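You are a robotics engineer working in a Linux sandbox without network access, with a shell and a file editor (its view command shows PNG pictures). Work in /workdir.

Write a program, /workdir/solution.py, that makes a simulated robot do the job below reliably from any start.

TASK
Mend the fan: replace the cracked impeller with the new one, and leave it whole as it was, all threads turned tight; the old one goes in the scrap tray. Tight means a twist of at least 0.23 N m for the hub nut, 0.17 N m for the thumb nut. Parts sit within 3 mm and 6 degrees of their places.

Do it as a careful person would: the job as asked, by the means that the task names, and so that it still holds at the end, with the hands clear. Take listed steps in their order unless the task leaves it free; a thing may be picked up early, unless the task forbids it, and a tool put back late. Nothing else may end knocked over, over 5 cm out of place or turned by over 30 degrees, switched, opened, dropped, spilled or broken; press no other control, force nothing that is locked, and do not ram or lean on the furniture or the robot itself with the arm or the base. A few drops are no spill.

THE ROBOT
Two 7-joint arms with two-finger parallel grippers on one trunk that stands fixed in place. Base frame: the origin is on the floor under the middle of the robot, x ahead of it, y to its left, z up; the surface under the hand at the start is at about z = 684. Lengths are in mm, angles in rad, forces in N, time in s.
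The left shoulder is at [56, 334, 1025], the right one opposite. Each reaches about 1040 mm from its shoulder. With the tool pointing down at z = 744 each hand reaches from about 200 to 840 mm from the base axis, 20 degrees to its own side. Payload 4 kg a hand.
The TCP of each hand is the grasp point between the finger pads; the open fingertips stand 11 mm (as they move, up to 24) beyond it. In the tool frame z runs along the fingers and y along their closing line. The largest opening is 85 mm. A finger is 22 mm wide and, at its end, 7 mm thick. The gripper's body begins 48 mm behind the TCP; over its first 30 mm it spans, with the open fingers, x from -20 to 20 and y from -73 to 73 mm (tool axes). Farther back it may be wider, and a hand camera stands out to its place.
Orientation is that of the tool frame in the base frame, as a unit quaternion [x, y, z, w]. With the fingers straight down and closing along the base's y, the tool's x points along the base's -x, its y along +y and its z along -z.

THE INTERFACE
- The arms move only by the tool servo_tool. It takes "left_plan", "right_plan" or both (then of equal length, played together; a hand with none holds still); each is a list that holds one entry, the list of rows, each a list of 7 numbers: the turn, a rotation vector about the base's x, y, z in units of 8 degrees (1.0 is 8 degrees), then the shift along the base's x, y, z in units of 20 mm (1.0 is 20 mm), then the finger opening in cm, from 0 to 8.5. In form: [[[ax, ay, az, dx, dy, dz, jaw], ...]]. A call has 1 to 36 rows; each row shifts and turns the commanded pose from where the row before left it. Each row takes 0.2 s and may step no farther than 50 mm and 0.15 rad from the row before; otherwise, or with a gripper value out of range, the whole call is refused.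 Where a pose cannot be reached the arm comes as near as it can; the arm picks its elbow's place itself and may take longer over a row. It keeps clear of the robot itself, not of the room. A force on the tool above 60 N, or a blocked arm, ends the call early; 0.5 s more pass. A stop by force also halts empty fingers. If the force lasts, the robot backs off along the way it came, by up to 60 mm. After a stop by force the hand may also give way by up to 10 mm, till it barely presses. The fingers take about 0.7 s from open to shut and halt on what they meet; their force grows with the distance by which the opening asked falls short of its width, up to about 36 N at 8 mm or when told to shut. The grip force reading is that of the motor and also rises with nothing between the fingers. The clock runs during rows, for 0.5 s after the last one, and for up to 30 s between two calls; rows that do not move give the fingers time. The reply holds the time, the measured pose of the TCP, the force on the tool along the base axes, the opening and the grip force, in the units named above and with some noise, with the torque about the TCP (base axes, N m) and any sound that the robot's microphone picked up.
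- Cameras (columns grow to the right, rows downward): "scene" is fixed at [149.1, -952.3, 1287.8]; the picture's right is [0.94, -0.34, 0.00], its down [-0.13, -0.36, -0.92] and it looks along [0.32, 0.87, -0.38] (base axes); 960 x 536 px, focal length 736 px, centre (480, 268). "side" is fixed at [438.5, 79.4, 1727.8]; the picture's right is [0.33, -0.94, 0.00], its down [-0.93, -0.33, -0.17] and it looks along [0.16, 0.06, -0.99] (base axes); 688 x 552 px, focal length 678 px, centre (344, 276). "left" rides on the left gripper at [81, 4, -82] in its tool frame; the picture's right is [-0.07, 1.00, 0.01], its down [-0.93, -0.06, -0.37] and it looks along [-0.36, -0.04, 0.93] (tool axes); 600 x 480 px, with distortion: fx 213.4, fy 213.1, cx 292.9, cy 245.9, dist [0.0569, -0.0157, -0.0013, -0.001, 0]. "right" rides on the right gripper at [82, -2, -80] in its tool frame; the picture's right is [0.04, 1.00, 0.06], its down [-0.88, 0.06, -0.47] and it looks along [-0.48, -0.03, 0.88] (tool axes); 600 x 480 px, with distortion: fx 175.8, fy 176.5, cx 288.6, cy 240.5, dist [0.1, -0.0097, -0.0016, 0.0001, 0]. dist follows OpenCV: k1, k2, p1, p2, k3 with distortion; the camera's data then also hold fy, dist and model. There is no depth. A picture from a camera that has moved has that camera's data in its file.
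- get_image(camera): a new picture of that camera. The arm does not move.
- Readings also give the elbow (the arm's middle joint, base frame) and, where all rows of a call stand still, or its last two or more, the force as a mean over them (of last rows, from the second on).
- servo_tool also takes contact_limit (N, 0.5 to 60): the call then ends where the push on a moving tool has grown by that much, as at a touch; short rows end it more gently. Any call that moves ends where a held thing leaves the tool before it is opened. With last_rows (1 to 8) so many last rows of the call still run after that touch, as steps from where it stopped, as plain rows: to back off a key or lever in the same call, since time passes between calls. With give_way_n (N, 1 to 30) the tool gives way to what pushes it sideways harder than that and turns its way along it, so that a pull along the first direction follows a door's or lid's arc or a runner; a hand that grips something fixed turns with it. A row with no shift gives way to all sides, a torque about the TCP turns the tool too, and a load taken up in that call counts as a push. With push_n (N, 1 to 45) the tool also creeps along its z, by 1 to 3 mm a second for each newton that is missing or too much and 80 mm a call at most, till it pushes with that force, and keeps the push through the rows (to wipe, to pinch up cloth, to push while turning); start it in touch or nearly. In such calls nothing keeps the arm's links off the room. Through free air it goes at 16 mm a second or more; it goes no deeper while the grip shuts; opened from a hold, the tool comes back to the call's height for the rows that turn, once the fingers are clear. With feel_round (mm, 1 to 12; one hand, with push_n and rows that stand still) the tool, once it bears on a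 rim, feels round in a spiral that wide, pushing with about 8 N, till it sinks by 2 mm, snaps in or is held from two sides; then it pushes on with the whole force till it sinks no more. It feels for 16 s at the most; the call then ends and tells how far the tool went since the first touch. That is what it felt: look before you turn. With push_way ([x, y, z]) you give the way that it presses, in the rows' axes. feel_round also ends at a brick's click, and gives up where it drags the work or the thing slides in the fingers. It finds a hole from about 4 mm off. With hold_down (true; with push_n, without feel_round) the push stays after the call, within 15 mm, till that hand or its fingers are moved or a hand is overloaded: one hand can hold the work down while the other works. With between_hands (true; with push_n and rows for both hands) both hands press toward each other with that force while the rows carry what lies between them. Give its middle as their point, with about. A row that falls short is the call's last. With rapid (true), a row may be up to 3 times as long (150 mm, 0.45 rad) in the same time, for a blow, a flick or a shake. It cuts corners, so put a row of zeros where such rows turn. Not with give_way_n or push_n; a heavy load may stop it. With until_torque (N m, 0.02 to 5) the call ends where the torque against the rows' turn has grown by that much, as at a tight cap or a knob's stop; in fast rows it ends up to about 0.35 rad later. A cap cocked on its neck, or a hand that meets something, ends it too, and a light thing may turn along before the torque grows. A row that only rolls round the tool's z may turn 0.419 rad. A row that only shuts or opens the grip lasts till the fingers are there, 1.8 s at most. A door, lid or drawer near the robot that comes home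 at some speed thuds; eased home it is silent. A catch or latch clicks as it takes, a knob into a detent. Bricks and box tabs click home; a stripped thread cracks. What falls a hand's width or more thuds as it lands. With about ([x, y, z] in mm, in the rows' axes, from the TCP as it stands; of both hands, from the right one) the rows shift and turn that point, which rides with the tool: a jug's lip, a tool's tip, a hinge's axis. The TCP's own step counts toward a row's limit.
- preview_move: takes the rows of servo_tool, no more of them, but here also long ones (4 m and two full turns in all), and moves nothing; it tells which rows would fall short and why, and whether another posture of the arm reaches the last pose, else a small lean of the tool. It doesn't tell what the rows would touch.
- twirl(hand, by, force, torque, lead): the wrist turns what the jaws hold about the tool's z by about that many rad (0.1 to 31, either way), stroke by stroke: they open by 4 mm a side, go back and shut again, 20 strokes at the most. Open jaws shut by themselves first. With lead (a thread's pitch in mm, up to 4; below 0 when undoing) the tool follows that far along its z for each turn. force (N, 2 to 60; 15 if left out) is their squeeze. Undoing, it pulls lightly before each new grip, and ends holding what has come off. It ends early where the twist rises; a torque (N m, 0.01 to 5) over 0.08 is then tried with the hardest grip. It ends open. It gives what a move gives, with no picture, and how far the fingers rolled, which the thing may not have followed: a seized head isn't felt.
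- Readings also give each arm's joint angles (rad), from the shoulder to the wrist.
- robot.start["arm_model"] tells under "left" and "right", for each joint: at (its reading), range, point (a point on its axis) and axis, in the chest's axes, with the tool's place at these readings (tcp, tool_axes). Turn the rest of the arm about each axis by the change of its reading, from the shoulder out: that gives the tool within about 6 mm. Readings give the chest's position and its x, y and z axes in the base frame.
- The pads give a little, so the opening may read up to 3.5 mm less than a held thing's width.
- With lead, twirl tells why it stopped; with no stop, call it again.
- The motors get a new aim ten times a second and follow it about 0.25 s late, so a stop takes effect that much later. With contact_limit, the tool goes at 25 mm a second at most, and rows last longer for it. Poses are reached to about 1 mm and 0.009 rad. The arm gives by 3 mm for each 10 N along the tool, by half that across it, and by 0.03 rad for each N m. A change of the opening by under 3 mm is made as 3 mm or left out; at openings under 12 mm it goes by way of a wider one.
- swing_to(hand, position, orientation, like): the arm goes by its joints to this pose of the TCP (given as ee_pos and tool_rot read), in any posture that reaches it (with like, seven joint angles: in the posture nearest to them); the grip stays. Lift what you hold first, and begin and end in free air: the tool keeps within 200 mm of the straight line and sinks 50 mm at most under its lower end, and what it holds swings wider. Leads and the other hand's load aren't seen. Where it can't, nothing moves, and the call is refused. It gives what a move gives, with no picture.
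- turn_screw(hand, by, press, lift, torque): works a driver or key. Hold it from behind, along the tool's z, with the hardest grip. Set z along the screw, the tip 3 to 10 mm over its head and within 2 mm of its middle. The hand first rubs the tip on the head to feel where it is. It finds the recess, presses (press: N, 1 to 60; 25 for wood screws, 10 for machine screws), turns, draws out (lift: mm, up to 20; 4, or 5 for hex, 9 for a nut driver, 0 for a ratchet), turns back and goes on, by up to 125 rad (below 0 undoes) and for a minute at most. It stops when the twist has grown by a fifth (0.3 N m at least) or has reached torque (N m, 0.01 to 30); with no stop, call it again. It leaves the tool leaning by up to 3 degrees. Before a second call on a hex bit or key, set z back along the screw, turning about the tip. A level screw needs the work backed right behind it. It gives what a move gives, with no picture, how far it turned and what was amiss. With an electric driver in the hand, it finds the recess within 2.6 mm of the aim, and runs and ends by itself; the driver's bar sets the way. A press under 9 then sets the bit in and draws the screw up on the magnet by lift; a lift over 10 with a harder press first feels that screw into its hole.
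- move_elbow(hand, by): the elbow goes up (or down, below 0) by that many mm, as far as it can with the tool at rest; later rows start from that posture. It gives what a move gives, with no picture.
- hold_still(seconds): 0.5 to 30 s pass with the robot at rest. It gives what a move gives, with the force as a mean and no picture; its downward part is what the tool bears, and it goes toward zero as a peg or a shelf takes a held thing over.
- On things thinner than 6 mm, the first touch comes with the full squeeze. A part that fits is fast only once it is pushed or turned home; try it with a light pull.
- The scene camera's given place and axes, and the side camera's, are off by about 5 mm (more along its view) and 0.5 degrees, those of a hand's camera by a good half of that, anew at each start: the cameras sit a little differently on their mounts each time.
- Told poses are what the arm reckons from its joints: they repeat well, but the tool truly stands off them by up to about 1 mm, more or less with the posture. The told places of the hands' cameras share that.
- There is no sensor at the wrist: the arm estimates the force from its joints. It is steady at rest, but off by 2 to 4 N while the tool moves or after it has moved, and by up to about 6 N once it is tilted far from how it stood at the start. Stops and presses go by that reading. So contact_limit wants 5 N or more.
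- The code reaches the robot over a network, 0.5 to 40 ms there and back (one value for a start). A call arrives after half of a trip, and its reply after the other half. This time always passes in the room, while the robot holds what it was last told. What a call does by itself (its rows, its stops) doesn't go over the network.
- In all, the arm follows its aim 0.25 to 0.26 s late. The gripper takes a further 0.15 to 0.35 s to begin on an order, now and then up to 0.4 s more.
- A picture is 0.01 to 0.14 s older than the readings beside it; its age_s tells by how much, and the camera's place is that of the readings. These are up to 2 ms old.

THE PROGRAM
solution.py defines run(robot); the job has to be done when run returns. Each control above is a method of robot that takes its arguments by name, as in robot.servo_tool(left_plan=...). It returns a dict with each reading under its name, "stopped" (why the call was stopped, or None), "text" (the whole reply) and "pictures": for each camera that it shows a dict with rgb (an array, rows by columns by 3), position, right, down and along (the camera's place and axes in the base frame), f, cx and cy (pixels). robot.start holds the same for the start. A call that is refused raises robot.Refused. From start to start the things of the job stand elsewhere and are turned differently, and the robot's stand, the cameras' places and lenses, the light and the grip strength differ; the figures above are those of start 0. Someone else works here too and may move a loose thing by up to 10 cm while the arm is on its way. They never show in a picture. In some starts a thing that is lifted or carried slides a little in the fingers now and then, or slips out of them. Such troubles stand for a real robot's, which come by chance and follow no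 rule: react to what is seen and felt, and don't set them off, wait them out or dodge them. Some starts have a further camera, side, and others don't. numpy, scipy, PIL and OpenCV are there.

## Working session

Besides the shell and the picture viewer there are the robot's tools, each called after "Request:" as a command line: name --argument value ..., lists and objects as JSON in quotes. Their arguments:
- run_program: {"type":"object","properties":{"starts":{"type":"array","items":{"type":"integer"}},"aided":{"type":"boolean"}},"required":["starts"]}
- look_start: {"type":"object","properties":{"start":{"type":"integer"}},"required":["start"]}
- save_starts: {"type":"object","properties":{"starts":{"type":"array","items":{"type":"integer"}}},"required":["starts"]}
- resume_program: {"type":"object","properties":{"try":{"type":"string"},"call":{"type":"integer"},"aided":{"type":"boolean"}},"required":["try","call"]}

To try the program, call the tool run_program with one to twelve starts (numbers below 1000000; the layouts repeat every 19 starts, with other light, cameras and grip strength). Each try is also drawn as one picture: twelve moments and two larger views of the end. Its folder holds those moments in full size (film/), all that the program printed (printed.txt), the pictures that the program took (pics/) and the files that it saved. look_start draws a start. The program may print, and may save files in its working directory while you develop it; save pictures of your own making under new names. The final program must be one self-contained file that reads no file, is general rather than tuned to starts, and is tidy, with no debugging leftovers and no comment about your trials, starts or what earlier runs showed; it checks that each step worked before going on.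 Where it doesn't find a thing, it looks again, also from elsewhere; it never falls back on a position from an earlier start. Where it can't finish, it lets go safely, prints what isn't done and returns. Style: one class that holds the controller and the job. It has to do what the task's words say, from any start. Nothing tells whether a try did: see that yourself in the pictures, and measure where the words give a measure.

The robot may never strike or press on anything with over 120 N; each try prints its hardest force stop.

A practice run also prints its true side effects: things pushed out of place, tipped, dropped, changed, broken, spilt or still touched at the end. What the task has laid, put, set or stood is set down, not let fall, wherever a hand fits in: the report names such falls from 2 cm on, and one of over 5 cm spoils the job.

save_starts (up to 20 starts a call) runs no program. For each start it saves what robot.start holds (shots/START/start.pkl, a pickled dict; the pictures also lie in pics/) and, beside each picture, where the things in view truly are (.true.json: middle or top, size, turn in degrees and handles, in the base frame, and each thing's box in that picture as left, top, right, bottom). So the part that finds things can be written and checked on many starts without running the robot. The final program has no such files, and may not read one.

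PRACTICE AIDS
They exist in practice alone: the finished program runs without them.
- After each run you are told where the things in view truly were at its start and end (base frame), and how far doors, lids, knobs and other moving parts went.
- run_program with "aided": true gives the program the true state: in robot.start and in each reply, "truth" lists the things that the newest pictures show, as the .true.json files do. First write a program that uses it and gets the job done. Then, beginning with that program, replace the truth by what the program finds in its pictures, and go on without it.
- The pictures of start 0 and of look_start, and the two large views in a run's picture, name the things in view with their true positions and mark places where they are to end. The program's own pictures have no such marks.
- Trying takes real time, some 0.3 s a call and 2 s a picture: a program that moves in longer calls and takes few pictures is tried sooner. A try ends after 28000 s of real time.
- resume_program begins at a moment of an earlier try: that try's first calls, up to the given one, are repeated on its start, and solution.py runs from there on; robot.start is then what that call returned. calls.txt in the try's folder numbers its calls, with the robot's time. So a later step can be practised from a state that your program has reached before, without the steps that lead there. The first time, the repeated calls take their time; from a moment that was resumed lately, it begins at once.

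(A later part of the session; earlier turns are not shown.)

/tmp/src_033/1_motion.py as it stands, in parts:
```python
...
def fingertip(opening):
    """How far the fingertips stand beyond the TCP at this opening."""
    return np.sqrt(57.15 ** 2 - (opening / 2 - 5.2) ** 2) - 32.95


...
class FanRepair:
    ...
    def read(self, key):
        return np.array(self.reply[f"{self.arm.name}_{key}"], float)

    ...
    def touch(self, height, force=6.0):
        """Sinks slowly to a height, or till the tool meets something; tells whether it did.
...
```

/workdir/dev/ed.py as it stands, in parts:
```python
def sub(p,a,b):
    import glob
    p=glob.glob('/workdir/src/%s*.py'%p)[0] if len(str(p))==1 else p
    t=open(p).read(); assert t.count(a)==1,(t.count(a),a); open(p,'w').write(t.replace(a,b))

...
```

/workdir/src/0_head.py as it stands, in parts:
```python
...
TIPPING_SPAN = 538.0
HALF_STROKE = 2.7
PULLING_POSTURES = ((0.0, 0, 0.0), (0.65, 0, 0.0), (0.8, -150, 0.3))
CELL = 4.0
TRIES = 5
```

```bash
cd /workdir && cat src/4_job.py
```

```text
    # ---- handling ----

    def grip_height(self, part, foot):
        """The height of the TCP that holds a part whose foot is at this height."""
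        return foot + part.grip[1] * self.tall + fingertip(part.grip[0] * self.wide)

    def is_gripped(self, part):
        """Whether the fingers are halted by something as wide as a part's boss."""
        width = self.read("width")
        play = 11 if part.fallen else 3
        return width > self.arm.jaw + 2 and abs(width - part.grip[0] * self.wide) < play

    def open_for(self, part):
        """Asks for an opening that just clears a part; the guard leaves a thumb nut little room."""
        tight = part.where == "fan" and part.colour == "brass"
        self.arm.jaw = part.grip[0] * self.wide + (6.5 if tight else 11)

    def straddle(self, part, yaw):
        """Brings the open fingers down on both sides of a part's boss."""
        pos = at_height(part.pos, self.grip_height(part, part.pos[2]))
        hover = pos + up((part.height - part.grip[1]) * self.tall + 5)
        self.open_for(part)
        self.travel(hover, yaw)
        self.settle(hover, yaw, 0.5)
        require(not self.touch(pos[2]), f"the fingers landed on top of the {part.name}")

    def take_hold(self, part):
        if self.set_jaw(0.0) < 10 and part.where == "fan":
            self.note_fall(part, part.pos)
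        require(self.is_gripped(part), f"the fingers missed the {part.name}")
        self.note_hold(part)

    def note_hold(self, part):
        """Notes how a part sits between the fingers that have just shut on it."""
        tcp, yaw = self.read("ee_pos"), self.tool_yaw()
        part.offset = np.array([(part.pos - tcp) @ heading(yaw), 0.0, part.pos[2] - tcp[2]])
        part.turn = part.yaw - yaw
        self.held = part

    def note_fall(self, part, pos):
        part.pos, part.where, part.fallen = at_height(pos, self.table), "table", True

    def lever(self, yaw):
        """The way from the TCP to the foot of the held part, at this yaw of the tool."""
        return Rotation.from_euler("z", yaw).apply(self.held.offset)

    def foot(self):
        return self.read("ee_pos") + self.lever(self.tool_yaw())

    def stroke(self, turn, lead, **options):
        """Turns the held part while pulling or pushing it lightly; tells how far it rose."""
        start = self.read("ee_pos")[2]
        self.move(at_height(self.arm.aim, start + lead), self.arm.yaw + turn, **options)
        return self.read("ee_pos")[2] - start

    def wring(self, lead):
        """Works an impeller along a tight shaft by twisting it to and fro."""
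        self.adopt_pose()
        for turn in (0.8, -1.6, 0.8):
            self.stroke(turn, lead)

    def lift(self):
        """Draws the held part straight up, off the table or clear of its pins."""
        part = self.held
        on_pins = apart(self.foot(), self.fan) < 80 * self.wide
        top = self.table + (part.perch * self.tall + 5 if on_pins else 12)
        for _ in range(8):
            stuck = self.move(at_height(self.arm.aim, max(top, self.foot()[2]) - part.offset[2]),
                              step=3.0, contact_limit=12)
            if not (stuck and on_pins and self.is_gripped(part)):
                break
            self.adopt_pose()
            if "impeller" in part.name:
                self.wring(6.0)
        require(self.is_gripped(part) and self.foot()[2] > top - 3,
                f"the {part.name} did not come up")
        part.where = "hand"

    def grasp(self, part):
        self.straddle(part, self.clear_yaw(part.pos))
        self.take_hold(part)

    def pick(self, part):
        if part.where == "table":
            self.locate(part)
        self.grasp(part)
        self.lift()

    def let_go(self, where):
        """Opens the fingers from the held part, which stands by now, and rises clear of it."""
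        part = self.held
        part.pos, part.yaw, part.where = self.foot(), self.tool_yaw() + part.turn, where
        self.held = None
        self.open_for(part)
        self.move(at_height(self.arm.aim, self.read("ee_pos")[2]), rest=3)
        self.move(self.arm.aim + up(20), step=10.0)

    def set_down(self, spot, yaw=None):
        """Stands the held part on a spot, by touch."""
        part = self.held
        self.carry(spot, self.clear_yaw(spot) if yaw is None else yaw)
        touched = self.touch(spot[2] - part.offset[2] - 7) and self.is_gripped(part)
        require(touched and self.foot()[2] < spot[2] + 12, f"the {part.name} found no footing")
        self.let_go("table")
        part.pos[2] = spot[2]

    def fetch(self, part, arm):
        """Gets a part into an arm's grip; if need be the other arm first sets it within reach."""
        if part.where == "table" and self.leeway(arm, part.pos) >= 0:
            self.use(arm)
            self.pick(part)
            if self.arm is not arm:
                self.set_down(self.free_spot(part, self.arms))
        else:
            self.use(self.worker if part.where == "fan" else self.arm_for(part.pos))
            spot = None if self.arm is arm else self.checked_spot(part, self.arms)
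            self.pick(part)
            if self.arm is not arm:
                self.set_down(spot)
        if not self.held:
            self.use(arm)
            self.pick(part)
        require(self.arm is arm, f"the {part.name} is out of the {arm.name} arm's reach")

    def jiggle(self, pos, attempt):
        """Rubs the held part lightly round a position, so that its holes can find their pins."""
        angles = np.linspace(0, 6 * np.pi, 31)
        reach = np.interp(angles, [0, 3, 12, angles[-1]], [0, 1, 1, 0.6]) * (1.4 + 0.35 * attempt)
        loops = heading(angles + 2.4 * attempt) * reach[:, None]
        self.follow(at_height(pos, self.read("ee_pos")[2] - 1.7) + loops,
                    0.014 * reach * np.sin(angles * 2 / 3))

    def insert(self, yaw, rest):
        """Lowers the held part onto its pins till its foot is at the height of rest."""
        part = self.held
        perch = self.table + part.perch * self.tall
        hover = at_height(part.home, perch + 5) - self.lever(yaw)
        self.carry(part.home, yaw)
        if not self.touch(hover[2]):
            self.settle(hover, yaw)
        for attempt in range(7):
            self.touch(rest - part.offset[2] - 6)
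            require(self.is_gripped(part), f"the {part.name} left the fingers")
            foot = self.foot()[2]
            if part is self.new and rest + 0.7 < foot < perch - 5:
                self.wring(-4.5)
                if self.foot()[2] < foot - 1.5:
                    continue
            if foot < rest + min(4.5, (perch - rest) / 2.2):
                return
            self.move(yaw=yaw)
            self.jiggle(hover, attempt)
            self.adopt_pose()
        raise RuntimeError(f"the {part.name} did not go onto its seat")

    # ---- fallen nuts ----

    def is_upright(self, nut):
        """An upright hub nut hides its bore; a thumb nut shows it and is broad at the top."""
        if nut.tilted or nut.shows_bore == (nut is self.hub_nut):
            return False
        top = nut.pos + up(nut.height * self.tall)
        felt = self.feel_height(top, 12)
        nut.tilted = felt > top[2] + 2.2
        if nut.tilted or nut is self.hub_nut:
            return not nut.tilted
        self.open_for(nut)
        self.move(rest=2)
        self.touch(felt - 2.3 + fingertip(18.0))
        halted = self.set_jaw(16.0 * self.wide) > 18.5 * self.wide
        rode_up = self.read("ee_pos")[2] - fingertip(18.0) > felt - 0.6
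        self.open_for(nut)
        self.move(rest=2)
        self.rise_to(self.arm.aim[2] + 20)
        return halted or rode_up

    def drag_out(self, nut, spot):
        """Moves a fallen nut as it lies to a spot, where its axis points at the shoulder."""
        easy = self.easy_yaw(nut.pos)
        yaws = easy + wrap(nut.yaw - easy, np.pi) + np.array([0.0, -np.pi / 2, np.pi / 2])
        room = np.min([self.room(nut.pos + side * 27 * heading(yaws + np.pi / 2), ignore=nut)
                       for side in (1, -1)], 0)
        best = np.argmax(np.minimum(room, 12) - abs(yaws - yaws[0]) - abs(yaws - easy) / 2)
        self.arm.jaw = np.clip(26 + room[best], 30, 55)
        grip = nut.pos + up(3 + fingertip(nut.grip[0]))
        self.travel(grip + up(26), yaws[best])
        self.touch(grip[2])
        require(self.set_jaw(0.0) > 8, f"the fingers missed the fallen {nut.name}")
        self.note_hold(nut)
        self.lift()
        easy = self.easy_yaw(spot)
        self.set_down(spot, easy + wrap(-nut.turn, np.pi))

    def tip_over(self, nut):
        """Turns a fallen nut onto its next face, by leaning the hand from one side to the other."""
        easy = self.easy_yaw(nut.pos)
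        yaw = easy + nut.tilted * wrap(nut.yaw - easy, np.pi)

        def stance(pitch, height):
            return nut.pos + up(height) - pointing_down(yaw, pitch) @ up(fingertip(nut.grip[0]) - 3)

        self.arm.jaw = 44.0
        self.travel(stance(-0.45, 35), yaw)
        self.pitch_to(-0.45)
        self.touch(stance(-0.45, 8.5)[2])
        require(self.set_jaw(0.0) > 8, f"the fingers missed the fallen {nut.name}")
        self.move(stance(0.9, 40), step=10.0)
        self.pitch_to(0.9)
        self.touch(stance(0.9, 5)[2])
        self.set_jaw(36.0)
        self.untangle()

    def stand_up(self, part):
        """Finds a part that has fallen and, if it is a nut, gets it back on its foot."""
        for _ in range(9):
            self.locate(part)
            if not part.thread or self.is_upright(part):
                part.fallen = False
                return
            spot = self.free_spot(part, [self.arm])
            if apart(spot, part.pos) > 24:
                self.drag_out(part, spot)
            else:
                self.tip_over(part)
        raise RuntimeError(f"the {part.name} does not stand up")

    # ---- threads ----

    def reckon_rise(self, nut):
        """Places a nut on its thread by its turns, but no lower than the fingers can follow it."""
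        least, most = nut.fenced * self.tall, (nut.thread - nut.seat) * self.tall
        nut.pos = nut.home + up(np.clip(nut.wound / (2 * np.pi) * PITCH, least, most))

    def wind_back(self, nut, twist):
        """Opens the fingers from a nut on its thread and turns the wrist for the next stroke."""
        self.reckon_rise(nut)
        axis = at_height(nut.pos, self.grip_height(nut, nut.pos[2]))
        self.held = None
        self.open_for(nut)
        self.move(axis, rest=1)
        self.settle(axis, self.easy_yaw(axis) + twist, 0.9)

    def reach_for(self, nut):
        """Straddles a nut on its thread with the fingers across the line of the studs."""
        self.reckon_rise(nut)
        near = self.easy_yaw(nut.home) - 1.1
        self.straddle(nut, near + wrap(self.fan_yaw - near, np.pi))

    def unscrew(self, nut):
        """Turns a nut, stroke by stroke, till it follows a light pull."""
        self.reach_for(nut)
        for _ in range(18):
            self.wind_back(nut, -HALF_STROKE)
            self.take_hold(nut)
            rise = self.stroke(2 * HALF_STROKE, 4.0 if nut.wound > 0 else 1.0)
            nut.wound += 2 * HALF_STROKE
            if rise > 2.6:
                return
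        raise RuntimeError(f"the {nut.name} does not come off")

    def start_thread(self, nut):
        """Sets a nut on its pin and turns it till it withstands a light pull."""
        self.fetch(nut, nut.arm)
        yaw = self.easy_yaw(nut.home)
        self.insert(yaw, self.table + nut.thread * self.tall)
        for attempt in range(4):
            self.move(yaw=yaw + HALF_STROKE)
            self.stroke(-2 * HALF_STROKE, -3.0, until_torque=0.4)
            if self.stroke(0.0, 4.0, rest=1) < 2.0:
                nut.where = "fan"
                nut.wound -= 2 * HALF_STROKE
                return
            self.touch(self.arm.aim[2] - 10)
            self.jiggle(nut.home - self.lever(self.arm.yaw), attempt)
            self.touch(self.arm.aim[2] - 10)
        raise RuntimeError(f"the thread of the {nut.name} does not take")

    def screw_on(self, nut):
        """Runs a nut down with a light grip, tightens it and feels whether it is on its seat."""
        if nut.where == "fan":
            self.use(nut.arm)
            self.reach_for(nut)
        else:
            self.start_thread(nut)
        while nut.wound > HALF_STROKE:
            nut.wound -= HALF_STROKE
            self.wind_back(nut, HALF_STROKE)
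            self.set_jaw(nut.grip[0] * self.wide - 2.5)
            self.stroke(-2 * HALF_STROKE, -PITCH, until_torque=0.3)
            nut.wound -= HALF_STROKE
        self.wind_back(nut, 0.0)
        for _ in range(10):
            self.reply = self.robot.twirl(hand=self.arm.name, by=6.0, force=20, torque=nut.torque,
                                          lead=PITCH)
            self.adopt_pose()
            tight = "rose to the torque" in (self.reply["stopped"] or "")
            self.wind_back(nut, 0.0)
            if tight:
                break
        require(tight, f"the {nut.name} does not get tight")
        top = nut.home + up(nut.height * self.tall)
        if self.feel_height(top, 9) > top[2] + 2:
            self.unscrew(nut)
            self.lift()
            raise RuntimeError(f"the {nut.name} jammed short of its seat")

    # ---- the job ----

    def pull_loose(self, disc):
        """Pulls the disc out of its catches; a stretched arm has to lean its hand to do so."""
        width = disc.grip[0] * self.wide
        for pitch, elbow, twist in PULLING_POSTURES:
            yaw = self.easy_yaw(disc.pos)
            tip = disc.pos + up(disc.grip[1] * self.tall + 5 * np.sin(pitch))
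            self.arm.jaw = width + 11
            self.travel(tip + up(fingertip(width) + 20), yaw)
            self.pitch_to(pitch)
            self.shift_elbow(elbow)
            yaw += twist * np.sign((self.read("elbow") - tip) @ heading(yaw + np.pi / 2))
            pos = tip - pointing_down(yaw, pitch) @ [-10 * np.sin(pitch), 0.0, fingertip(width)]
            self.settle(pos + up(22), yaw, 0.5)
            require(not self.touch(pos[2]), "the fingers landed on top of the knob")
            self.take_hold(disc)
            self.move(self.arm.aim + up(28 if pitch else 18), step=2.0, contact_limit=50)
            self.move(rest=3)
            risen = self.foot()[2] > disc.pos[2] + 10 and self.is_gripped(disc)
            if risen and not pitch:
                return
            if risen:
                self.touch(pos[2] - 2, 5)
            self.move(at_height(self.arm.aim, self.read("ee_pos")[2]), step=5.0)
            self.let_go("fan")
            self.shift_elbow(-elbow)
            self.pitch_to(0.0)
            if risen or "pop" in self.last_sound:
                return self.grasp(disc)
            disc.pos = disc.home
        raise RuntimeError("the front disc does not come loose")

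    def take_off(self, part):
        """Takes a part off the fan and stands it on the table."""
        if part.where == "fan":
            self.use(part.arm)
            spot = self.checked_spot(part, [part.arm])
            if part is self.disc:
                self.pull_loose(part)
            elif part.thread:
                self.unscrew(part)
            else:
                self.grasp(part)
            self.lift()
            self.set_down(spot)

    def scrap(self, part):
        """Stands a part in the middle of the scrap tray and looks that the tray is round it."""
        self.use(self.arm_for(self.tray.pos))
        self.locate(self.tray)
        self.fetch(part, self.arm_for(self.tray.pos))
        require(self.leeway(self.arm, self.tray.pos) > -8, "the tray is out of reach")
        self.set_down(self.tray.pos + up(self.tray.floor * self.tall))
        view = self.look_at(part.pos, 200, 70)
        ring = self.outline([(part.radius + 7, 10, 1)], part.pos, self.wide)[0]
        part.pos[2] = self.table
        require(np.mean(self.sample(view, self.colour_map(view, "red"), ring)[0] > 0.2) > 0.8,
                f"the {part.name} is not in the tray")

    def put_on(self, part):
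        """Sets a part on its seat in the fan, turned as the fan is."""
        self.take_off(part)
        self.fetch(part, self.worker)
        easy = self.easy_yaw(part.home)
        period = 2 * np.pi / (part.marks[0] if part is self.new else 1)
        self.insert(easy + wrap(self.fan_yaw - part.turn - easy, period),
                    part.home[2] + (4 if part is self.disc else 0))
        self.let_go("fan")
        if part is self.disc:
            self.press_home(part)

    def press_home(self, disc):
        """Presses on the disc's knob till it snaps in and is as low as it was found."""
        knob = disc.home + up(disc.height * self.tall)
        for force in (0, 28, 50):
            if force:
                self.touch(knob[2] + fingertip(0.0) - 26, force)
                self.move(self.above(self.arm.aim, knob[2] + fingertip(0.0) + 16), step=10.0)
            proud = self.feel_height(knob, 16) - knob[2]
            disc.pos = disc.home + up(proud)
            require(proud < 8, "the legs of the front disc missed their holes")
            if force and proud < 1.5 and "snap" in self.last_sound:
                return
        raise RuntimeError("the front disc does not go home")

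    def recover(self):
        """Leaves the hand empty and clear after a step that went wrong, and notes what fell."""
        part = self.held
        with suppress(RuntimeError):
            self.move(self.read("ee_pos"))
        if part and part.where == "hand" and self.is_gripped(part):
            self.lift()
            self.set_down(self.free_spot(part, [self.arm]))
            return
        if part and part.where == "hand" and apart(self.foot(), part.home) < 6:
            part.pos, part.where = part.home, "fan"
        elif part and part.where != "fan":
            self.note_fall(part, self.foot())
        self.held = None
        self.set_jaw(min(float(self.read("width")) + 6.5, 85.0))
        if self.table is not None:
            self.untangle()

    def run(self):
        steps = [("find the fan and its parts", self.take_stock),
                 ("take the front disc off", self.take_off, self.disc),
                 ("find the thumb nuts", self.measure_studs)]
        steps += [(f"take the {part.name} off", self.take_off, part)
                  for part in (*self.thumb_nuts, self.guard, self.hub_nut)]
        steps += [("put the cracked impeller in the tray", self.scrap, self.old)]
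        steps += [(f"fit the {part.name}", self.screw_on if part.thread else self.put_on, part)
                  for part in (self.new, self.hub_nut, self.guard, *self.thumb_nuts, self.disc)]
        self.work_through(steps)

    def attempt(self, name, action, *arguments):
        """Carries out an action; if it goes wrong, frees the hand. Tells whether it worked."""
        try:
            for part in self.parts:
                if part.fallen and action != self.withdraw:
                    self.stand_up(part)
            action(*arguments)
            return True
        except (RuntimeError, self.robot.Refused) as trouble:
            print(f"Trouble when trying to {name}: {trouble}")
        for _ in range(3):
            try:
                self.recover()
                break
            except (RuntimeError, self.robot.Refused) as trouble:
                print(f"Trouble when freeing the hand: {trouble}")
        return False

    def work_through(self, steps):
        while steps and any(self.attempt(*steps[0]) for _ in range(TRIES)):
            steps = steps[1:]
        if self.table is not None:
            self.attempt("draw the hands back", self.withdraw)
        if steps:
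            print("Not done:", "; ".join(step[0] for step in steps))
        else:
            print("The fan is mended.")


def run(robot):
    FanRepair(robot).run()
```

```bash
cd /workdir && sed -n 100,135p src/3_survey.py; cat dev/tail.py dev/x_all.py build.py dev/ed.py; ls runs | tail -15
```

```text
        for arm in sorted(self.arms, key=lambda arm: arm.side * arm.aim[1]):
            self.arm = arm
            view = self.look()
            along = view.axes[:, 2] @ view.tool
            sight = np.arctan(0.9 * view.lens["cy"] / view.lens["f"]) + np.arcsin(along[0])
            arm.camera = (view.eye - view.tcp) @ view.tool, sight
            self.swing_home(height)
            views += [view, self.look(), self.look_ahead()]
        return views

    def look_ahead(self):
        self.pitch_to(0.5)
        view = self.look()
        self.pitch_to(0.0)
        return view

    def find_fan(self, views):
        """The centre and radius of the disc's rim, roughly."""
        lowest = min(view.tcp[2] for view in views)
        for shift in ([90, -60, 0], [-170, 0, 0], [90, 160, 0], None):
            centre, score, radius = max(
                ((*self.vote(views[-6:], "white", [(radius, 0.0, 1)], [560, 0, height], 320, 5.0),
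                  radius) for height in np.arange(lowest - 420, lowest - 60, 10)
                 for radius in (68, 74, 80, 86)), key=lambda found: found[1])
            if score > 0.62:
                centre, scale = self.fit(views, "white", [(radius, 0.0, 1)], centre, True)
                return centre, radius * scale
            require(shift, "the fan is nowhere to be seen")
            for self.arm in self.arms:
                self.move(self.within_reach(self.arm.aim + np.multiply(shift, [1, self.arm.side, 1])))
                views += [self.look(), self.look_ahead()]

    def feel_height(self, point, doubt):
        """The height of the surface near a point, as the shut fingertips feel it."""
        tip = fingertip(0.0)
        self.rise_to(point[2] + tip + doubt)


# ======== development only ========
import pickle as _pk, re as _re, time as _time, traceback as _tb, base64 as _b64, zlib as _zl
np.set_printoptions(suppress=True, precision=1, linewidth=220)
_LOG = open("log.txt", "w")
def _log(*a):
    print(*a, file=_LOG, flush=True)
class _Robot:
    def __init__(s, r, n0=0):
        s.r = r; s.start = r.start; s.Refused = r.Refused; s.n = n0; s.job = None; s.truth = []
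    def __getattr__(s, name):
        def call(**k):
            try:
                o = getattr(s.r, name)(**k)
            finally:
                s.n += 1
            J = s.job; h = J.arm.name
            if name == "get_image":
                s.truth = [t for t in o.get("truth") or [] if "centre" in t]
                return o
            extra = [l for l in o["text"].split("\n") if not l.startswith(("left_", "right_", "chest", "time_s", "left joints allow", "right joints allow", "stops so far"))]
            extra = _re.sub(r"stopped in row \d+ \(\w+ hand\): the force on the tool changed[^|]*", "TOUCH", "|".join(extra))
            R = Rotation.from_quat(o[h + "_tool_rot"]).as_matrix()
            opt = {a: b for a, b in k.items() if not a.endswith("_plan") and a not in ("hand", "like", "orientation")}
            _log("      #%d %.0fs" % (s.n, o["time_s"]), h[0], name[:5], np.array(o[h + "_ee_pos"]), "yaw %.1f" % np.degrees(np.arctan2(-R[0, 1], R[1, 1])), "F", np.array(o[h + "_ft_force"]), "Mz", o[h + "_moment"][2], "w", o[h + "_width"], o[h + "_gripper_force"], "j7", o[h + "_joint angles"][6], "j5", o[h + "_joint angles"][4], opt or "", extra)
            if "heard" in o["text"]: _log("  HEARD", {a: b for a, b in o.items() if not a.startswith(("left", "right", "chest", "text", "truth", "pictures"))}, o["text"].partition("heard:")[2][:80].split("\n")[0])
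            now = {}
            for t in o.get("truth") or []:
                if "centre" in t: now.setdefault(t["name"], []).append(t)
            if J.held is not None:
                ts = [t for n in now for t in now[n] if J.held.name in n]
                if ts and J.arm.pitch == 0:
                    old = J.reply; J.reply = o; f = J.foot(); J.reply = old
                    t = min(ts, key=lambda t: apart(t["centre"], f))
                    _log("          HELD", J.held.name, [*t["centre"][:2], t["foot_top_z"][0]] - f, "tilt", t["tilt"])
            return o
        return call
def _short(v):
    if isinstance(v, Record): return getattr(v, "name", "view")
    if isinstance(v, (list, tuple)): return "[" + ",".join(_short(x) for x in v) + "]"
    if isinstance(v, (float, np.floating)): return "%.3f" % v
    return str(v)
def _wrap(name):
    f = getattr(FanRepair, name)
    def g(s, *a, **k):
        _log(">", name, _short(a), k or "", "#%d" % s.robot.n)
        if name in _SAVE:
            _pk.dump({x: y for x, y in s.__dict__.items() if x not in ("robot", "reply", "places")}, open("state_%03d.pkl" % s.robot.n, "wb"))
        try:
            r = f(s, *a, **k)
        except Exception as e:
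            _log("!!", name, repr(e)); raise
        if r is not None: _log("<", name, _short(r))
        for p in a:
            if isinstance(p, Record) and hasattr(p, "where") and name in _CMP and p.pos is not None:
                ts = [t for t in s.robot.truth if p.name in t["name"]]
                if ts:
                    t = min(ts, key=lambda t: apart(t["centre"], p.pos))
                    _log("  CMP", p.name, p.pos, "err", p.pos - [*t["centre"][:2], t["foot_top_z"][0]], "yaw %.1f" % np.degrees(p.yaw), t["yaw"], "tilt", t["tilt"])
        return r
    setattr(FanRepair, name, g)
_SAVE = ("stand_up", "take_off", "put_on", "screw_on", "scrap", "measure_studs", "press_home")
_CMP = ("pinpoint",)
for _n in "find_fan feel_height take_stock free_spot locate take_off put_on pull_loose pinpoint pick set_down insert unscrew start_thread screw_on measure_studs recover scrap press_home checked_spot jiggle wring stand_up tip_over drag_out is_upright trim_camera look_round".split():
    if hasattr(FanRepair, _n): _wrap(_n)
_VIEWS = open("views.pkl", "wb")
_look = FanRepair.look
def _look2(s):
    v = _look(s)
    d = dict(hand=v.arm.name, png=cv2.imencode(".png", np.ascontiguousarray(v.lens["rgb"]))[1].tobytes(), lens={a: b for a, b in v.lens.items() if a != "rgb"}, jaw=v.jaw, tcp=v.tcp, tool=v.tool, trim=v.arm.trim.copy(), truth=s.robot.truth, table=s.table, wide=s.wide, tall=s.tall, held=s.held and s.held.name)
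    _pk.dump((s.robot.n, d), _VIEWS); _VIEWS.flush()
    _log("      #%d PIC" % s.robot.n)
    return v
FanRepair.look = _look2
_vote = FanRepair.vote
def _vote2(s, views, colour, rings, centre, half, cell):
    r = _vote(s, views, colour, rings, centre, half, cell)
    if cell != 5.0: _log("  vote", colour, r[0], "%.2f" % r[1])
    return r
FanRepair.vote = _vote2
def _dev(robot, body, n0=0, state=None):
    r = _Robot(robot, n0); J = FanRepair(r); r.job = J
    if state:
        J.__dict__.update(_pk.loads(_zl.decompress(_b64.b64decode(state))))
        J.places = grid([520.0, 0.0, J.table], 600, CELL)[50:-50]
    try:
        body(J)
    except Exception:
        _log(_tb.format_exc()); print(_tb.format_exc()[-600:])
    _log("END table", J.table, "wide", J.wide, "tall", J.tall, "fan", J.fan, "trim", [a.trim.round(2).tolist() for a in J.arms])
def run(robot):
    _dev(robot, lambda J: J.run())
import sys,glob
src=''.join(open(f).read() for f in sorted(glob.glob('/workdir/src/*.py')))
if len(sys.argv)>1:
    src+=open('/workdir/dev/tail.py').read()+'\n'+open(sys.argv[1]).read()
if len(sys.argv)>2:
    import base64,zlib
    src+='\n_STATE=%r\n_N0=%d\n'%(base64.b64encode(zlib.compress(open(sys.argv[2],'rb').read())),int(sys.argv[2].split('_')[-1][:-4]))
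open('/workdir/solution.py','w').write(src)
compile(src,'solution.py','exec')
def sub(p,a,b):
    import glob
    p=glob.glob('/workdir/src/%s*.py'%p)[0] if len(str(p))==1 else p
    t=open(p).read(); assert t.count(a)==1,(t.count(a),a); open(p,'w').write(t.replace(a,b))

def between(p,a,b,new):
    import glob
    p=glob.glob('/workdir/src/%s*.py'%p)[0]; t=open(p).read(); assert t.count(a)==1,a
    i=t.index(a); j=t.index(b,i+1); open(p,'w').write(t[:i]+new+t[j:])
032_start54
032_start78
033_start113
033_start114
033_start115
033_start117
033_start119
033_start121
033_start122
033_start123
033_start124
033_start125
033_start126
033_start42
034_start42
```

```bash
cd /workdir && python3 - <<'E'
exec(open('dev/ed.py').read())
sub(4,'''        for force in (0, 28, 50):
            if force:
                self.touch(knob[2] + fingertip(0.0) - 26, force)''','''        for force in (0, 30, 48, 57):
            if force:
                self.touch(knob[2] + fingertip(0.0) - SPRINGINESS * force, force)''')
sub(0,'''HALF_STROKE = 2.7
''','''HALF_STROKE = 2.7
SPRINGINESS = 0.95
''')
sub('dev/tail.py','''"tilt", t["tilt"])
            return o''','''"tilt", t["tilt"], "yaw", t["yaw"])
            return o''')
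E
grep -n "put_on \[guard\|put_on.*guard" runs/033_start123/log.txt; grep -n "insert\|jiggle" runs/033_start123/log.txt
```

```text
690:> put_on [guard]  #398
801:!! put_on RuntimeError('the guard did not go onto its seat')
822:> put_on [guard]  #457
850:!! put_on RuntimeError('the fingers missed the guard')
858:> put_on [guard]  #476
549:> insert [3.370,833.250]  #311
620:> insert [3.448,869.126]  #345
722:> insert [3.469,858.327]  #413
743:> jiggle [[ 671.2 -136.4  938. ],0]  #423
752:> jiggle [[ 671.2 -136.4  938. ],1]  #427
761:> jiggle [[ 671.2 -136.4  938. ],2]  #431
770:> jiggle [[ 671.2 -136.4  938. ],3]  #435
779:> jiggle [[ 671.2 -136.4  938. ],4]  #439
788:> jiggle [[ 671.2 -136.4  938. ],5]  #443
797:> jiggle [[ 671.2 -136.4  938. ],6]  #447
800:!! insert RuntimeError('the guard did not go onto its seat')
887:> insert [3.579,858.327]  #489
933:> insert [3.342,870.326]  #513
1023:> insert [3.546,870.326]  #576
1131:> insert [3.444,845.049]  #658
```

```bash
cd /workdir && sed -n 690,760p runs/033_start123/log.txt | cut -c1-200; echo ...; sed -n 800,905p runs/033_start123/log.txt | cut -c1-200
```

```text
> put_on [guard]  #398
> take_off [guard]  #398
> pick [guard]  #398
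> locate [guard]  #398
> look_round [[ 371.9 -223.1  783.9]]  #398
      #399 821s r servo [ 670.5 -136.3  918.5] yaw -162.5 F [ 0.7  1.  -0.8] Mz 0.03 w 0.0 50.8 j7 -0.131 j5 0.271  
      #400 824s r servo [ 309.3 -243.9  979.1] yaw -161.1 F [ 0.6 -1.1 -1.1] Mz 0.05 w 0.0 50.4 j7 0.014 j5 -0.007  
      #401 826s r servo [ 309.7 -243.5  979.1] yaw -161.1 F [ 0.  -1.2 -1.1] Mz 0.04 w 85.2 0.0 j7 0.012 j5 -0.005  
      #402 PIC
  vote white [469.5  19.5 783.9] 0.56
  vote white [469.5  19.5 783.9] 0.56
  vote grey [ 371.9 -221.6  783.9] 0.76
  vote brass [ 638.5 -350.7  783.9] 0.00
  vote brass [ 548.5 -317.7  783.9] 0.00
  vote brass [ 504.4 -227.8  783.9] 0.98
< look_round view
> pinpoint [guard,[ 371.9 -223.1  783.9]]  #402
      #403 827s r servo [ 309.2 -243.3  919.1] yaw -161.1 F [-0.6 -0.2 -1.2] Mz 0.15 w 85.2 0.0 j7 -0.068 j5 0.058  
      #404 828s r servo [ 309.3 -243.6  919.4] yaw -161.1 F [-0.5 -0.5 -1.2] Mz 0.15 w 85.2 0.0 j7 -0.068 j5 0.058  
      #405 PIC
  vote grey [ 371.9 -221.6  783.9] 0.75
< pinpoint True
  CMP guard [ 371.1 -222.4  783.9] err [ 0.1  0.6 -0.1] yaw -94.5 -94.0 tilt 0
      #406 830s r servo [ 370.5 -222.3  865.7] yaw -161.2 F [ 0.3 -0.3  0.4] Mz 0.19 w 37.6 0.0 j7 -0.239 j5 0.225  
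      #407 831s r servo [ 370.2 -222.6  856.5] yaw -161.2 F [0.8 0.6 0.3] Mz 0.1 w 37.6 0.0 j7 -0.251 j5 0.239 {'contact_limit': 20} 
      #408 831s r servo [ 370.4 -222.5  856.9] yaw -161.2 F [1.  0.5 0.2] Mz 0.11 w 37.6 0.1 j7 -0.251 j5 0.239  
      #409 832s r servo [ 370.8 -221.8  856.6] yaw -160.7 F [-0.7  1.2 -0.8] Mz 0.11 w 37.6 0.1 j7 -0.255 j5 0.248  
      #410 833s r servo [ 370.9 -222.2  856.5] yaw -160.5 F [ 0.2  0.  -0.3] Mz 0.1 w 37.6 0.1 j7 -0.244 j5 0.243  
      #411 836s r servo [ 371.5 -222.8  839.2] yaw -160.5 F [-0.6  0.8 -0.4] Mz 0.13 w 37.6 0.0 j7 -0.271 j5 0.272 {'contact_limit': 6.0} 
      #412 837s r servo [ 371.4 -222.8  839.4] yaw -160.5 F [-0.6  0.6  0.5] Mz 0.11 w 25.6 65.6 j7 -0.271 j5 0.271  
      #413 838s r servo [ 370.8 -222.6  851.6] yaw -160.5 F [-0.2 -0.2 -0.5] Mz -0.06 w 25.6 65.3 j7 -0.251 j5 0.25 {'contact_limit': 12} 
          HELD guard [0.4 0.7 0.9] tilt 0
> insert [3.469,858.327]  #413
      #414 839s r servo [ 371.4 -222.7  851.4] yaw -161.2 F [ 0.2  0.5 -2. ] Mz 0.02 w 25.6 66.1 j7 -0.258 j5 0.248  
          HELD guard [-0.2 -0.2  0.1] tilt 0
      #415 843s r servo [ 671.1 -137.1  947.6] yaw -161.1 F [ 0.1 -0.2  0.2] Mz 0.21 w 25.6 65.8 j7 -0.084 j5 0.248  
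          HELD guard [0.1 0.2 0.9] tilt 0
      #416 844s r servo [ 670.8 -137.3  947.8] yaw -161.1 F [ 0.4 -0.5 -0.1] Mz 0.17 w 25.6 65.2 j7 -0.086 j5 0.248  
          HELD guard [-0.6  0.4  0.7] tilt 0
      #417 845s r servo [ 671.1 -137.   937.8] yaw -161.1 F [ 0.8 -0.6  0.3] Mz 0.18 w 25.6 66.1 j7 -0.089 j5 0.25 {'contact_limit': 6.0} 
          HELD guard [0.1 0.1 0.7] tilt 0
      #418 846s r servo [ 671.1 -137.   938.1] yaw -161.1 F [ 0.9 -0.7  0.4] Mz 0.17 w 25.6 65.8 j7 -0.089 j5 0.25  
          HELD guard [0.1 0.1 1.4] tilt 0
      #419 847s r servo [ 671.1 -137.   938.1] yaw -161.1 F [ 0.8 -0.6  0.2] Mz 0.17 w 25.6 66.2 j7 -0.089 j5 0.25  
          HELD guard [0.1 0.1 1.4] tilt 0
      #420 848s r servo [ 671.4 -136.1  938.1] yaw -161.1 F [ 0.7 -1.   0.5] Mz 0.15 w 25.6 65.3 j7 -0.089 j5 0.25  
          HELD guard [-0.2  0.2  0.4] tilt 0
      #421 850s r servo [ 671.5 -136.1  931.8] yaw -161.1 F [ 0.1  0.2 -0.3] Mz 0.17 w 25.6 65.5 j7 -0.091 j5 0.248 {'contact_limit': 6.0} TOUCH
          HELD guard [-0.3  0.2  0.7] tilt 0
      #422 851s r servo [ 671.8 -136.   931.8] yaw -161.1 F [ 0.1 -0.5 -0.8] Mz 0.11 w 25.6 65.7 j7 -0.089 j5 0.248 {'contact_limit': 6.0} TOUCH
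          HELD guard [-0.6  0.1  0.7] tilt 0
      #423 852s r servo [ 671.9 -136.   931.8] yaw -161.1 F [ 0.2 -0.4 -1. ] Mz 0.1 w 25.6 65.9 j7 -0.089 j5 0.248  
          HELD guard [-0.7  0.1  0.7] tilt 0
> jiggle [[ 671.2 -136.4  938. ],0]  #423
      #424 859s r servo [ 671.9 -136.6  931.8] yaw -161.5 F [-1.1  0.3  1.8] Mz 0.15 w 25.6 66.0 j7 -0.094 j5 0.244  
          HELD guard [-0.7  0.7  0.7] tilt 0
      #425 860s r servo [ 671.9 -136.5  932. ] yaw -161.4 F [-0.3  0.7 -1. ] Mz 0.22 w 25.6 65.8 j7 -0.091 j5 0.244 {'contact_limit': 6.0} TOUCH
          HELD guard [-0.7  0.6  0.5] tilt 0
      #426 862s r servo [ 672.1 -136.2  932. ] yaw -161.4 F [-0.4  0.9  0.1] Mz 0.19 w 25.6 65.9 j7 -0.091 j5 0.243 {'contact_limit': 6.0} TOUCH
          HELD guard [0.1 0.3 0.5] tilt 0
      #427 862s r servo [ 672.1 -136.2  932. ] yaw -161.4 F [-0.1  0.8 -0.9] Mz 0.19 w 25.6 65.9 j7 -0.091 j5 0.243  
          HELD guard [0.1 0.3 0.5] tilt 0
> jiggle [[ 671.2 -136.4  938. ],1]  #427
      #428 869s r servo [ 670.8 -135.2  931.9] yaw -161.1 F [-0.9 -1.1  4.1] Mz 0.18 w 25.6 65.8 j7 -0.091 j5 0.241  
          HELD guard [-0.6  0.3  0.6] tilt 0
      #429 870s r servo [ 670.6 -135.5  931.9] yaw -161.0 F [-0.5 -1.2  0.3] Mz 0.18 w 25.6 65.7 j7 -0.087 j5 0.239 {'contact_limit': 6.0} TOUCH
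          HELD guard [-0.4  0.6  0.6] tilt 0
      #430 872s r servo [ 670.7 -135.5  931.9] yaw -161.1 F [-0.4 -1.2  0.6] Mz 0.25 w 25.6 65.7 j7 -0.087 j5 0.237 {'contact_limit': 6.0} TOUCH
          HELD guard [-0.5  0.6  0.6] tilt 0
      #431 873s r servo [ 670.7 -135.5  931.9] yaw -161.0 F [-0.4 -1.1  0.6] Mz 0.24 w 25.6 65.8 j7 -0.087 j5 0.237  
          HELD guard [-0.5  0.6  0.6] tilt 0
...
!! insert RuntimeError('the guard did not go onto its seat')
!! put_on RuntimeError('the guard did not go onto its seat')
> recover []  #448
      #449 922s r servo [ 669.3 -135.   918.3] yaw -161.5 F [-5.3 -2.9  2.9] Mz 0.18 w 25.6 65.8 j7 -0.087 j5 0.211  
          HELD guard [-2.1  0.1 -9.8] tilt 8
      #450 924s r servo [ 670.4 -132.   936.7] yaw -161.5 F [ 0.7  0.4 -1. ] Mz 0.12 w 25.2 65.5 j7 -0.084 j5 0.206 {'contact_limit': 12} 
          HELD guard [ -3.2   0.1 -16.2] tilt 12
> free_spot [guard,[right]]  #450
< free_spot [ 536.  -356.   783.9]
> set_down [[ 536.  -356.   783.9]]  #450
      #451 925s r servo [ 670.2 -132.   946.9] yaw -161.5 F [ 0.  -0.4 -1.1] Mz -0.07 w 25.2 65.4 j7 -0.082 j5 0.204  
          HELD guard [ -3.   -0.9 -15.4] tilt 12
      #452 928s r servo [ 536.5 -352.3  850.7] yaw -161.5 F [ 0.2  1.2 -0.2] Mz -0.01 w 25.2 65.9 j7 0.183 j5 0.218  
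          HELD guard [ -2.3  -0.6 -15.2] tilt 11
      #453 928s r servo [ 536.6 -353.5  850.6] yaw 176.7 F [-0.2  0.7 -1.3] Mz 0.16 w 25.2 65.3 j7 0.01 j5 -0.017  
          HELD guard [ -2.4   0.5 -16.1] tilt 11
      #454 930s r servo [ 536.9 -353.2  848.7] yaw 176.8 F [ 0.1  0.1 -0.4] Mz 0.13 w 25.2 65.4 j7 0.01 j5 -0.014 {'contact_limit': 6.0} TOUCH
          HELD guard [ -2.7   0.2 -15.2] tilt 11
      #455 931s r servo [ 537.4 -352.9  848.4] yaw 176.8 F [-0.1 -0.3 -0.4] Mz 0.2 w 25.2 65.7 j7 0.009 j5 -0.016 {'contact_limit': 6.0} TOUCH
          HELD guard [ -2.2   0.9 -14.9] tilt 11
      #456 933s r servo [ 537.1 -352.8  848.3] yaw 176.8 F [-1.1  0.6 -0.9] Mz 0.1 w 36.8 0.1 j7 0.002 j5 -0.009  
      #457 934s r servo [ 536.8 -352.8  868.4] yaw 176.8 F [ 0.7  0.1 -2. ] Mz -0.03 w 36.8 0.2 j7 0.002 j5 -0.009  
> put_on [guard]  #457
> take_off [guard]  #457
> pick [guard]  #457
> locate [guard]  #457
> look_round [[ 537.2 -352.9  783.9]]  #457
      #458 935s r servo [ 452.4 -345.1  979. ] yaw 177.3 F [-0.3  0.5 -0.7] Mz 0.15 w 36.8 0.1 j7 -0.003 j5 -0.002  
      #459 937s r servo [ 452.7 -345.1  978.7] yaw 177.3 F [-0.3  0.9  0. ] Mz 0.15 w 85.2 0.0 j7 -0.003 j5 -0.002  
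      #460 PIC
  vote white [471.   21.  783.9] 0.97
  vote grey [ 541.7 -352.9  783.9] 0.72
  vote brass [ 664.  -325.2  783.9] 0.98
  vote brass [ 505.9 -227.8  783.9] 0.98
< look_round view
> pinpoint [guard,[ 537.2 -352.9  783.9]]  #460
      #461 938s r servo [ 464.1 -345.2  918.8] yaw 177.3 F [-0.1  0.  -2.6] Mz -0.04 w 85.2 0.0 j7 -0.003 j5 -0.003  
      #462 939s r servo [ 464.3 -345.6  918.9] yaw 177.3 F [-0.2  0.1 -2.1] Mz -0.01 w 85.2 0.0 j7 -0.003 j5 -0.003  
      #463 PIC
  vote grey [ 541.7 -352.9  783.9] 0.69
< pinpoint True
  CMP guard [ 541.5 -353.2  783.9] err [-0.5 -0.2 -0.1] yaw -123.2 -123.0 tilt 0
      #464 940s r servo [ 542.1 -349.8  865.8] yaw 177.3 F [ 0.2 -1.4 -1.4] Mz 0.2 w 37.6 0.0 j7 0.003 j5 -0.009  
      #465 941s r servo [ 542.1 -349.8  856.1] yaw 177.3 F [ 0.3  0.5 -0.7] Mz 0.04 w 37.6 0.0 j7 0.005 j5 -0.01 {'contact_limit': 20} 
      #466 942s r servo [ 542.1 -349.8  856.4] yaw 177.3 F [ 0.9  0.5 -0.7] Mz 0.05 w 37.6 0.1 j7 0.005 j5 -0.01  
      #467 943s r servo [ 541.1 -353.7  856.3] yaw 177.3 F [ 0.4  1.4 -1.1] Mz 0.03 w 37.6 0.0 j7 0.012 j5 -0.01  
      #468 944s r servo [ 541.3 -352.9  856.2] yaw 177.4 F [-1.5  1.4 -1. ] Mz -0.01 w 37.6 0.0 j7 0.019 j5 -0.017  
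      #469 946s r servo [ 541.5 -352.6  838.8] yaw 177.4 F [-0.6  0.  -0.2] Mz 0.03 w 37.6 0.1 j7 0.021 j5 -0.017 {'contact_limit': 6.0} 
      #470 948s r servo [ 541.5 -352.7  838.9] yaw 177.4 F [-0.7  0.  -0.4] Mz 0.03 w 0.0 53.1 j7 0.021 j5 -0.017  
!! pick RuntimeError('the fingers missed the guard')
!! put_on RuntimeError('the fingers missed the guard')
> recover []  #470
      #471 948s r servo [ 541.5 -352.6  838.9] yaw 177.4 F [-0.7 -0.2 -0.5] Mz 0.03 w 0.0 53.0 j7 0.021 j5 -0.017  
      #472 949s r servo [ 541.5 -352.7  838.9] yaw 177.4 F [-0.5 -0.1 -0.4] Mz 0.04 w 6.0 0.0 j7 0.021 j5 -0.017  
      #473 951s r servo [ 542.3 -352.6  874.1] yaw 177.4 F [-1.3  0.5 -1.5] Mz -0.04 w 6.0 0.1 j7 0.019 j5 -0.016  
      #474 952s r servo [ 542.2 -352.5  873.8] yaw 177.4 F [-1.8 -0.2 -1.4] Mz 0.07 w 6.0 0.0 j7 0.009 j5 -0.009  
      #475 953s r servo [ 541.4 -352.2 1018.7] yaw 177.4 F [ 0.5  1.4 -1.3] Mz 0.17 w 6.0 0.1 j7 0.007 j5 -0.007  
      #476 954s r swing [ 429.  -270.  1059.3] yaw -179.9 F [-0.7 -0.1 -0.8] Mz 0.2 w 6.0 0.0 j7 -0.204 j5 0.045 {'position': [430.0, -270.0, 1058.9370621035955]} 
> put_on [guard]  #476
> take_off [guard]  #476
> pick [guard]  #476
> locate [guard]  #476
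> look_round [[ 541.5 -353.2  783.9]]  #476
      #477 956s r servo [ 457.4 -348.8  978.3] yaw 177.1 F [ 0.   0.1 -1. ] Mz 0.07 w 6.0 0.0 j7 -0.037 j5 0.037  
      #478 958s r servo [ 457.2 -347.8  978.2] yaw 177.1 F [ 1.1  0.5 -1.1] Mz 0.09 w 85.2 0.1 j7 -0.038 j5 0.037  
      #479 PIC
  vote white [471.   21.  783.9] 0.96
  vote grey [ 550.5 -365.2  783.9] 0.10
  vote grey [ 480.  -345.7  783.9] 0.82
  vote brass [ 664.  -325.2  783.9] 0.98
  vote brass [ 505.9 -227.8  783.9] 0.97
< look_round view
> pinpoint [guard,[ 480.  -345.7  783.9]]  #479
      #480 959s r servo [ 407.7 -342.   919.7] yaw 177.6 F [-0.2  0.  -1.5] Mz 0.03 w 85.2 0.2 j7 -0.044 j5 0.04  
      #481 960s r servo [ 407.6 -341.9  919.2] yaw 177.6 F [ 0.8 -0.4 -1.1] Mz 0.08 w 85.2 0.0 j7 -0.044 j5 0.04  
      #482 PIC
  vote grey [ 480.  -345.7  783.9] 0.72
< pinpoint True
  CMP guard [ 479.7 -345.4  783.9] err [-0.3  0.6 -0.1] yaw -122.2 -122.0 tilt 0
      #483 961s r servo [ 480.8 -345.3  865.7] yaw 177.6 F [ 0.  1. -1.] Mz 0.16 w 36.8 0.1 j7 -0.068 j5 0.072  
      #484 962s r servo [ 480.5 -345.2  855.8] yaw 177.6 F [-0.4  1.  -0.8] Mz 0.18 w 36.8 0.0 j7 -0.072 j5 0.075 {'contact_limit': 20} 
      #485 963s r servo [ 480.7 -345.2  856.1] yaw 177.6 F [-0.8  0.7 -0.8] Mz 0.18 w 36.8 0.0 j7 -0.072 j5 0.073  
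      #486 964s r servo [ 479.5 -345.8  856.3] yaw 178.1 F [-1.1  0.6 -1.5] Mz 0.13 w 36.8 0.2 j7 -0.073 j5 0.084  
      #487 966s r servo [ 479.5 -345.4  838.8] yaw 178.1 F [ 0.4 -0.2 -1.9] Mz 0.22 w 36.8 0.1 j7 -0.079 j5 0.089 {'contact_limit': 6.0} 
      #488 968s r servo [ 479.5 -345.3  838.9] yaw 178.1 F [ 0.4 -0.3 -2. ] Mz 0.21 w 25.6 65.9 j7 -0.08 j5 0.089  
      #489 969s r servo [ 480.2 -345.7  850.8] yaw 178.1 F [-1.2 -0.4 -1.6] Mz -0.03 w 25.6 65.7 j7 -0.075 j5 0.086 {'contact_limit': 12} 
          HELD guard [ 0.6 -0.3  0.2] tilt 0
> insert [3.579,858.327]  #489
      #490 970s r servo [ 480.2 -345.6  850.4] yaw -154.7 F [-0.5  0.1 -2.4] Mz -0.01 w 25.6 65.9 j7 0.318 j5 0.175  
          HELD guard [ 0.7  0.5 -0.4] tilt 1
      #491 973s r servo [ 670.8 -136.4  946.3] yaw -155.0 F [-0.9 -0.1 -2.2] Mz 0.24 w 25.6 65.9 j7 0.054 j5 0.171  
          HELD guard [0.1 0.3 0.7] tilt 0
      #492 974s r servo [ 670.7 -136.5  947.2] yaw -155.0 F [-0.3  0.5 -2.3] Mz 0.28 w 25.6 65.6 j7 0.056 j5 0.171  
          HELD guard [ 0.2  0.4 -0.2] tilt 0
      #493 975s r servo [ 670.5 -136.4  937. ] yaw -155.0 F [ 0.1  0.  -0.4] Mz 0.34 w 25.6 66.0 j7 0.052 j5 0.171 {'contact_limit': 6.0} 
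          HELD guard [ 0.4  0.3 -0. ] tilt 0
      #494 976s r servo [ 670.6 -136.3  937.3] yaw -155.0 F [-0.1 -0.1 -0.2] Mz 0.33 w 25.6 66.0 j7 0.052 j5 0.171  
          HELD guard [0.3 0.2 0.7] tilt 0
      #495 980s r servo [ 671.  -136.2  913.3] yaw -155.0 F [-0.1  1.4  0.1] Mz 0.03 w 25.6 65.5 j7 0.045 j5 0.175 {'contact_limit': 6.0} TOUCH
          HELD guard [0.9 0.1 0.7] tilt 0
      #496 981s r servo [ 671.2 -136.2  913.3] yaw -155.0 F [-0.8  1.3  0.2] Mz 0.06 w 25.6 65.2 j7 0.047 j5 0.175 {'contact_limit': 6.0} TOUCH
          HELD guard [0.7 0.1 0.7] tilt 0
      #497 983s r servo [ 671.2 -136.3  913.3] yaw -155.0 F [-0.5  1.4 -0.8] Mz 0.03 w 36.8 0.0 j7 0.047 j5 0.175  
      #498 984s r servo [ 671.  -135.9  933.5] yaw -155.0 F [ 0.1 -0.2 -1.4] Mz -0.01 w 36.8 0.0 j7 0.051 j5 0.171  
> screw_on [thumb nut]  #498
> start_thread [thumb nut]  #498
```

```bash
cd /workdir && grep -n "SPRINGINESS" src/*.py && grep -n '"yaw", t' dev/tail.py | cut -c1-160; cat dev/ins.py; python3 dev/ins.py 033 | tail -30; ls runs | cut -d_ -f1 | uniq -c | tail -16
```

```text
src/0_head.py:55:SPRINGINESS = 0.95
src/4_job.py:385:                self.touch(knob[2] + fingertip(0.0) - SPRINGINESS * force, force)
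36:                    _log("          HELD", J.held.name, [*t["centre"][:2], t["foot_top_z"][0]] - f, "tilt", t["tilt"], "yaw", t["yaw"])
import sys,glob,re,numpy as np
# TCP height at each touch of an insert, relative to the hover height
for b in sys.argv[1:]:
  for r in sorted(glob.glob(f'/workdir/runs/{b}_*')):
    L=open(r+'/log.txt').read().split('\n'); out=[]
    m=re.search(r'END table (\S+) wide (\S+) tall (\S+)','\n'.join(L))
    if not m: continue
    table,wide,tall=map(float,m.groups()); name=None; grip=None; on=False
    for l in L:
        if l.startswith('> pick'): name=l[8:].split(']')[0]; grip=None; on=False
        m=re.match(r'\s+#\d+ \d+s \w servo \[\s*(\S+)\s+(\S+)\s+(\S+?)\s*\].* w (\S+) (\S+)',l)
        if m and name and grip is None and float(m[5])>35 and float(m[4])>10: grip=float(m[3])-table
        if l.startswith('> insert'): rest=float(re.search(r',([\d.]+)',l)[1]); on=True; out.append('| '+name.split()[0])
        if m and on and 'TOUCH' in l: out.append('%.1f'%(float(m[3])-grip-rest))
        if l.startswith('> jiggle'): out.append('j')
        if l.startswith('> wring') and on: out.append('w')
        if m and on and ('until_torque' in l or float(m[5])<5): on=False
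        if l.startswith('!!'): on=False
    print(r.split('/')[-1],'%.2f'%tall,' '.join(out))
033_start113 0.94 | new 19.7 18.3 18.3 w 9.6 9.6 w 0.2 0.2 | hub -0.7 -0.7 | guard 0.3 0.0 | thumb 4.5 4.3 j -0.8 -0.8 | thumb -1.0 -1.0 | front 4.4 -2.8 -2.8
033_start114 0.95 | new -0.1 -0.1 | hub -0.3 -0.3 | guard 0.1 0.2 | thumb -0.3 -0.3 | thumb 3.9 3.5 j -0.4 -0.4 | front
033_start115 0.94 | new 14.1 13.9 w 0.1 0.1 | hub 0.2 0.2 | guard 0.1 0.1 | thumb -0.0 -0.0 | thumb 0.2 0.2 | front -2.7
033_start117 1.15 | new 21.5 21.5 w 2.3 2.3 w | hub -1.7 -1.7 | guard 0.1 0.4 | thumb -1.5 -1.5 | thumb | front 6.1
033_start119 1.01 | new 0.4 0.4 | hub -1.8 -1.8 | guard 0.9 1.0 | thumb -1.5 -1.5 | thumb -1.4 -1.4 | front -3.0
033_start121 1.08 | new 0.0 0.0 | hub 1.3 0.4 | guard 0.2 0.2 | thumb 0.3 0.3 | thumb 0.3 0.3 | front
033_start122 1.11 | new -0.0 -0.0 | hub -0.4 -0.4 | guard 0.2 0.2 | thumb -0.4 -0.4 | thumb -0.2 -0.2 | front 5.7 5.1 j -2.8
033_start123 1.20 | new 25.8 25.8 w 12.6 12.6 w 0.1 0.1 | hub -1.5 -1.5 | guard 18.0 18.0 j 18.2 18.2 j 18.1 18.1 j 18.1 18.1 j 18.0 18.1 j 17.4 17.5 j 5.1 5.0 j | guard 0.0 0.0 | thumb -1.1 -1.1 | thumb -1.5 -1.5 | front
033_start124 0.90 | new -0.1 -0.1 | hub -0.0 -0.0 | guard 0.3 0.3 | thumb -0.2 -0.2 | thumb -0.0 -0.1 | front 7.3 7.1 j 6.9 5.7 5.6 j 5.5 6.2 j 6.1 6.5 j 6.8 7.1 j 7.5 7.3 j 5.4 5.4 j | front -2.8
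033_start125 1.15 | new -0.0 -0.0 | hub -2.0 -2.0 | guard -0.0 -0.0 | thumb -1.8 | thumb -2.0 -2.0 | front
033_start126 1.03 | new 22.6 22.1 w 15.8 15.8 w 10.5 10.5 w 4.2 4.2 w | hub -1.6 -1.6 | guard -0.0 -0.0 | thumb -1.8 -1.8 | thumb -2.0 -2.0 | front -2.8
033_start42 1.21 | new -0.2 -0.2 | hub -1.2 -1.3 | guard 0.4 0.4 | thumb -0.8 -0.9 | thumb -1.2 -1.2 | front -2.9 -3.1 | front | front -2.7 | front -2.7 -2.6 | front -2.7 -2.4
      1 019
      1 020
     12 021
     12 022
      1 023
      1 024
      1 025
     12 026
      1 027
      1 028
      1 029
      1 030
      8 031
      8 032
     12 033
      1 034
```

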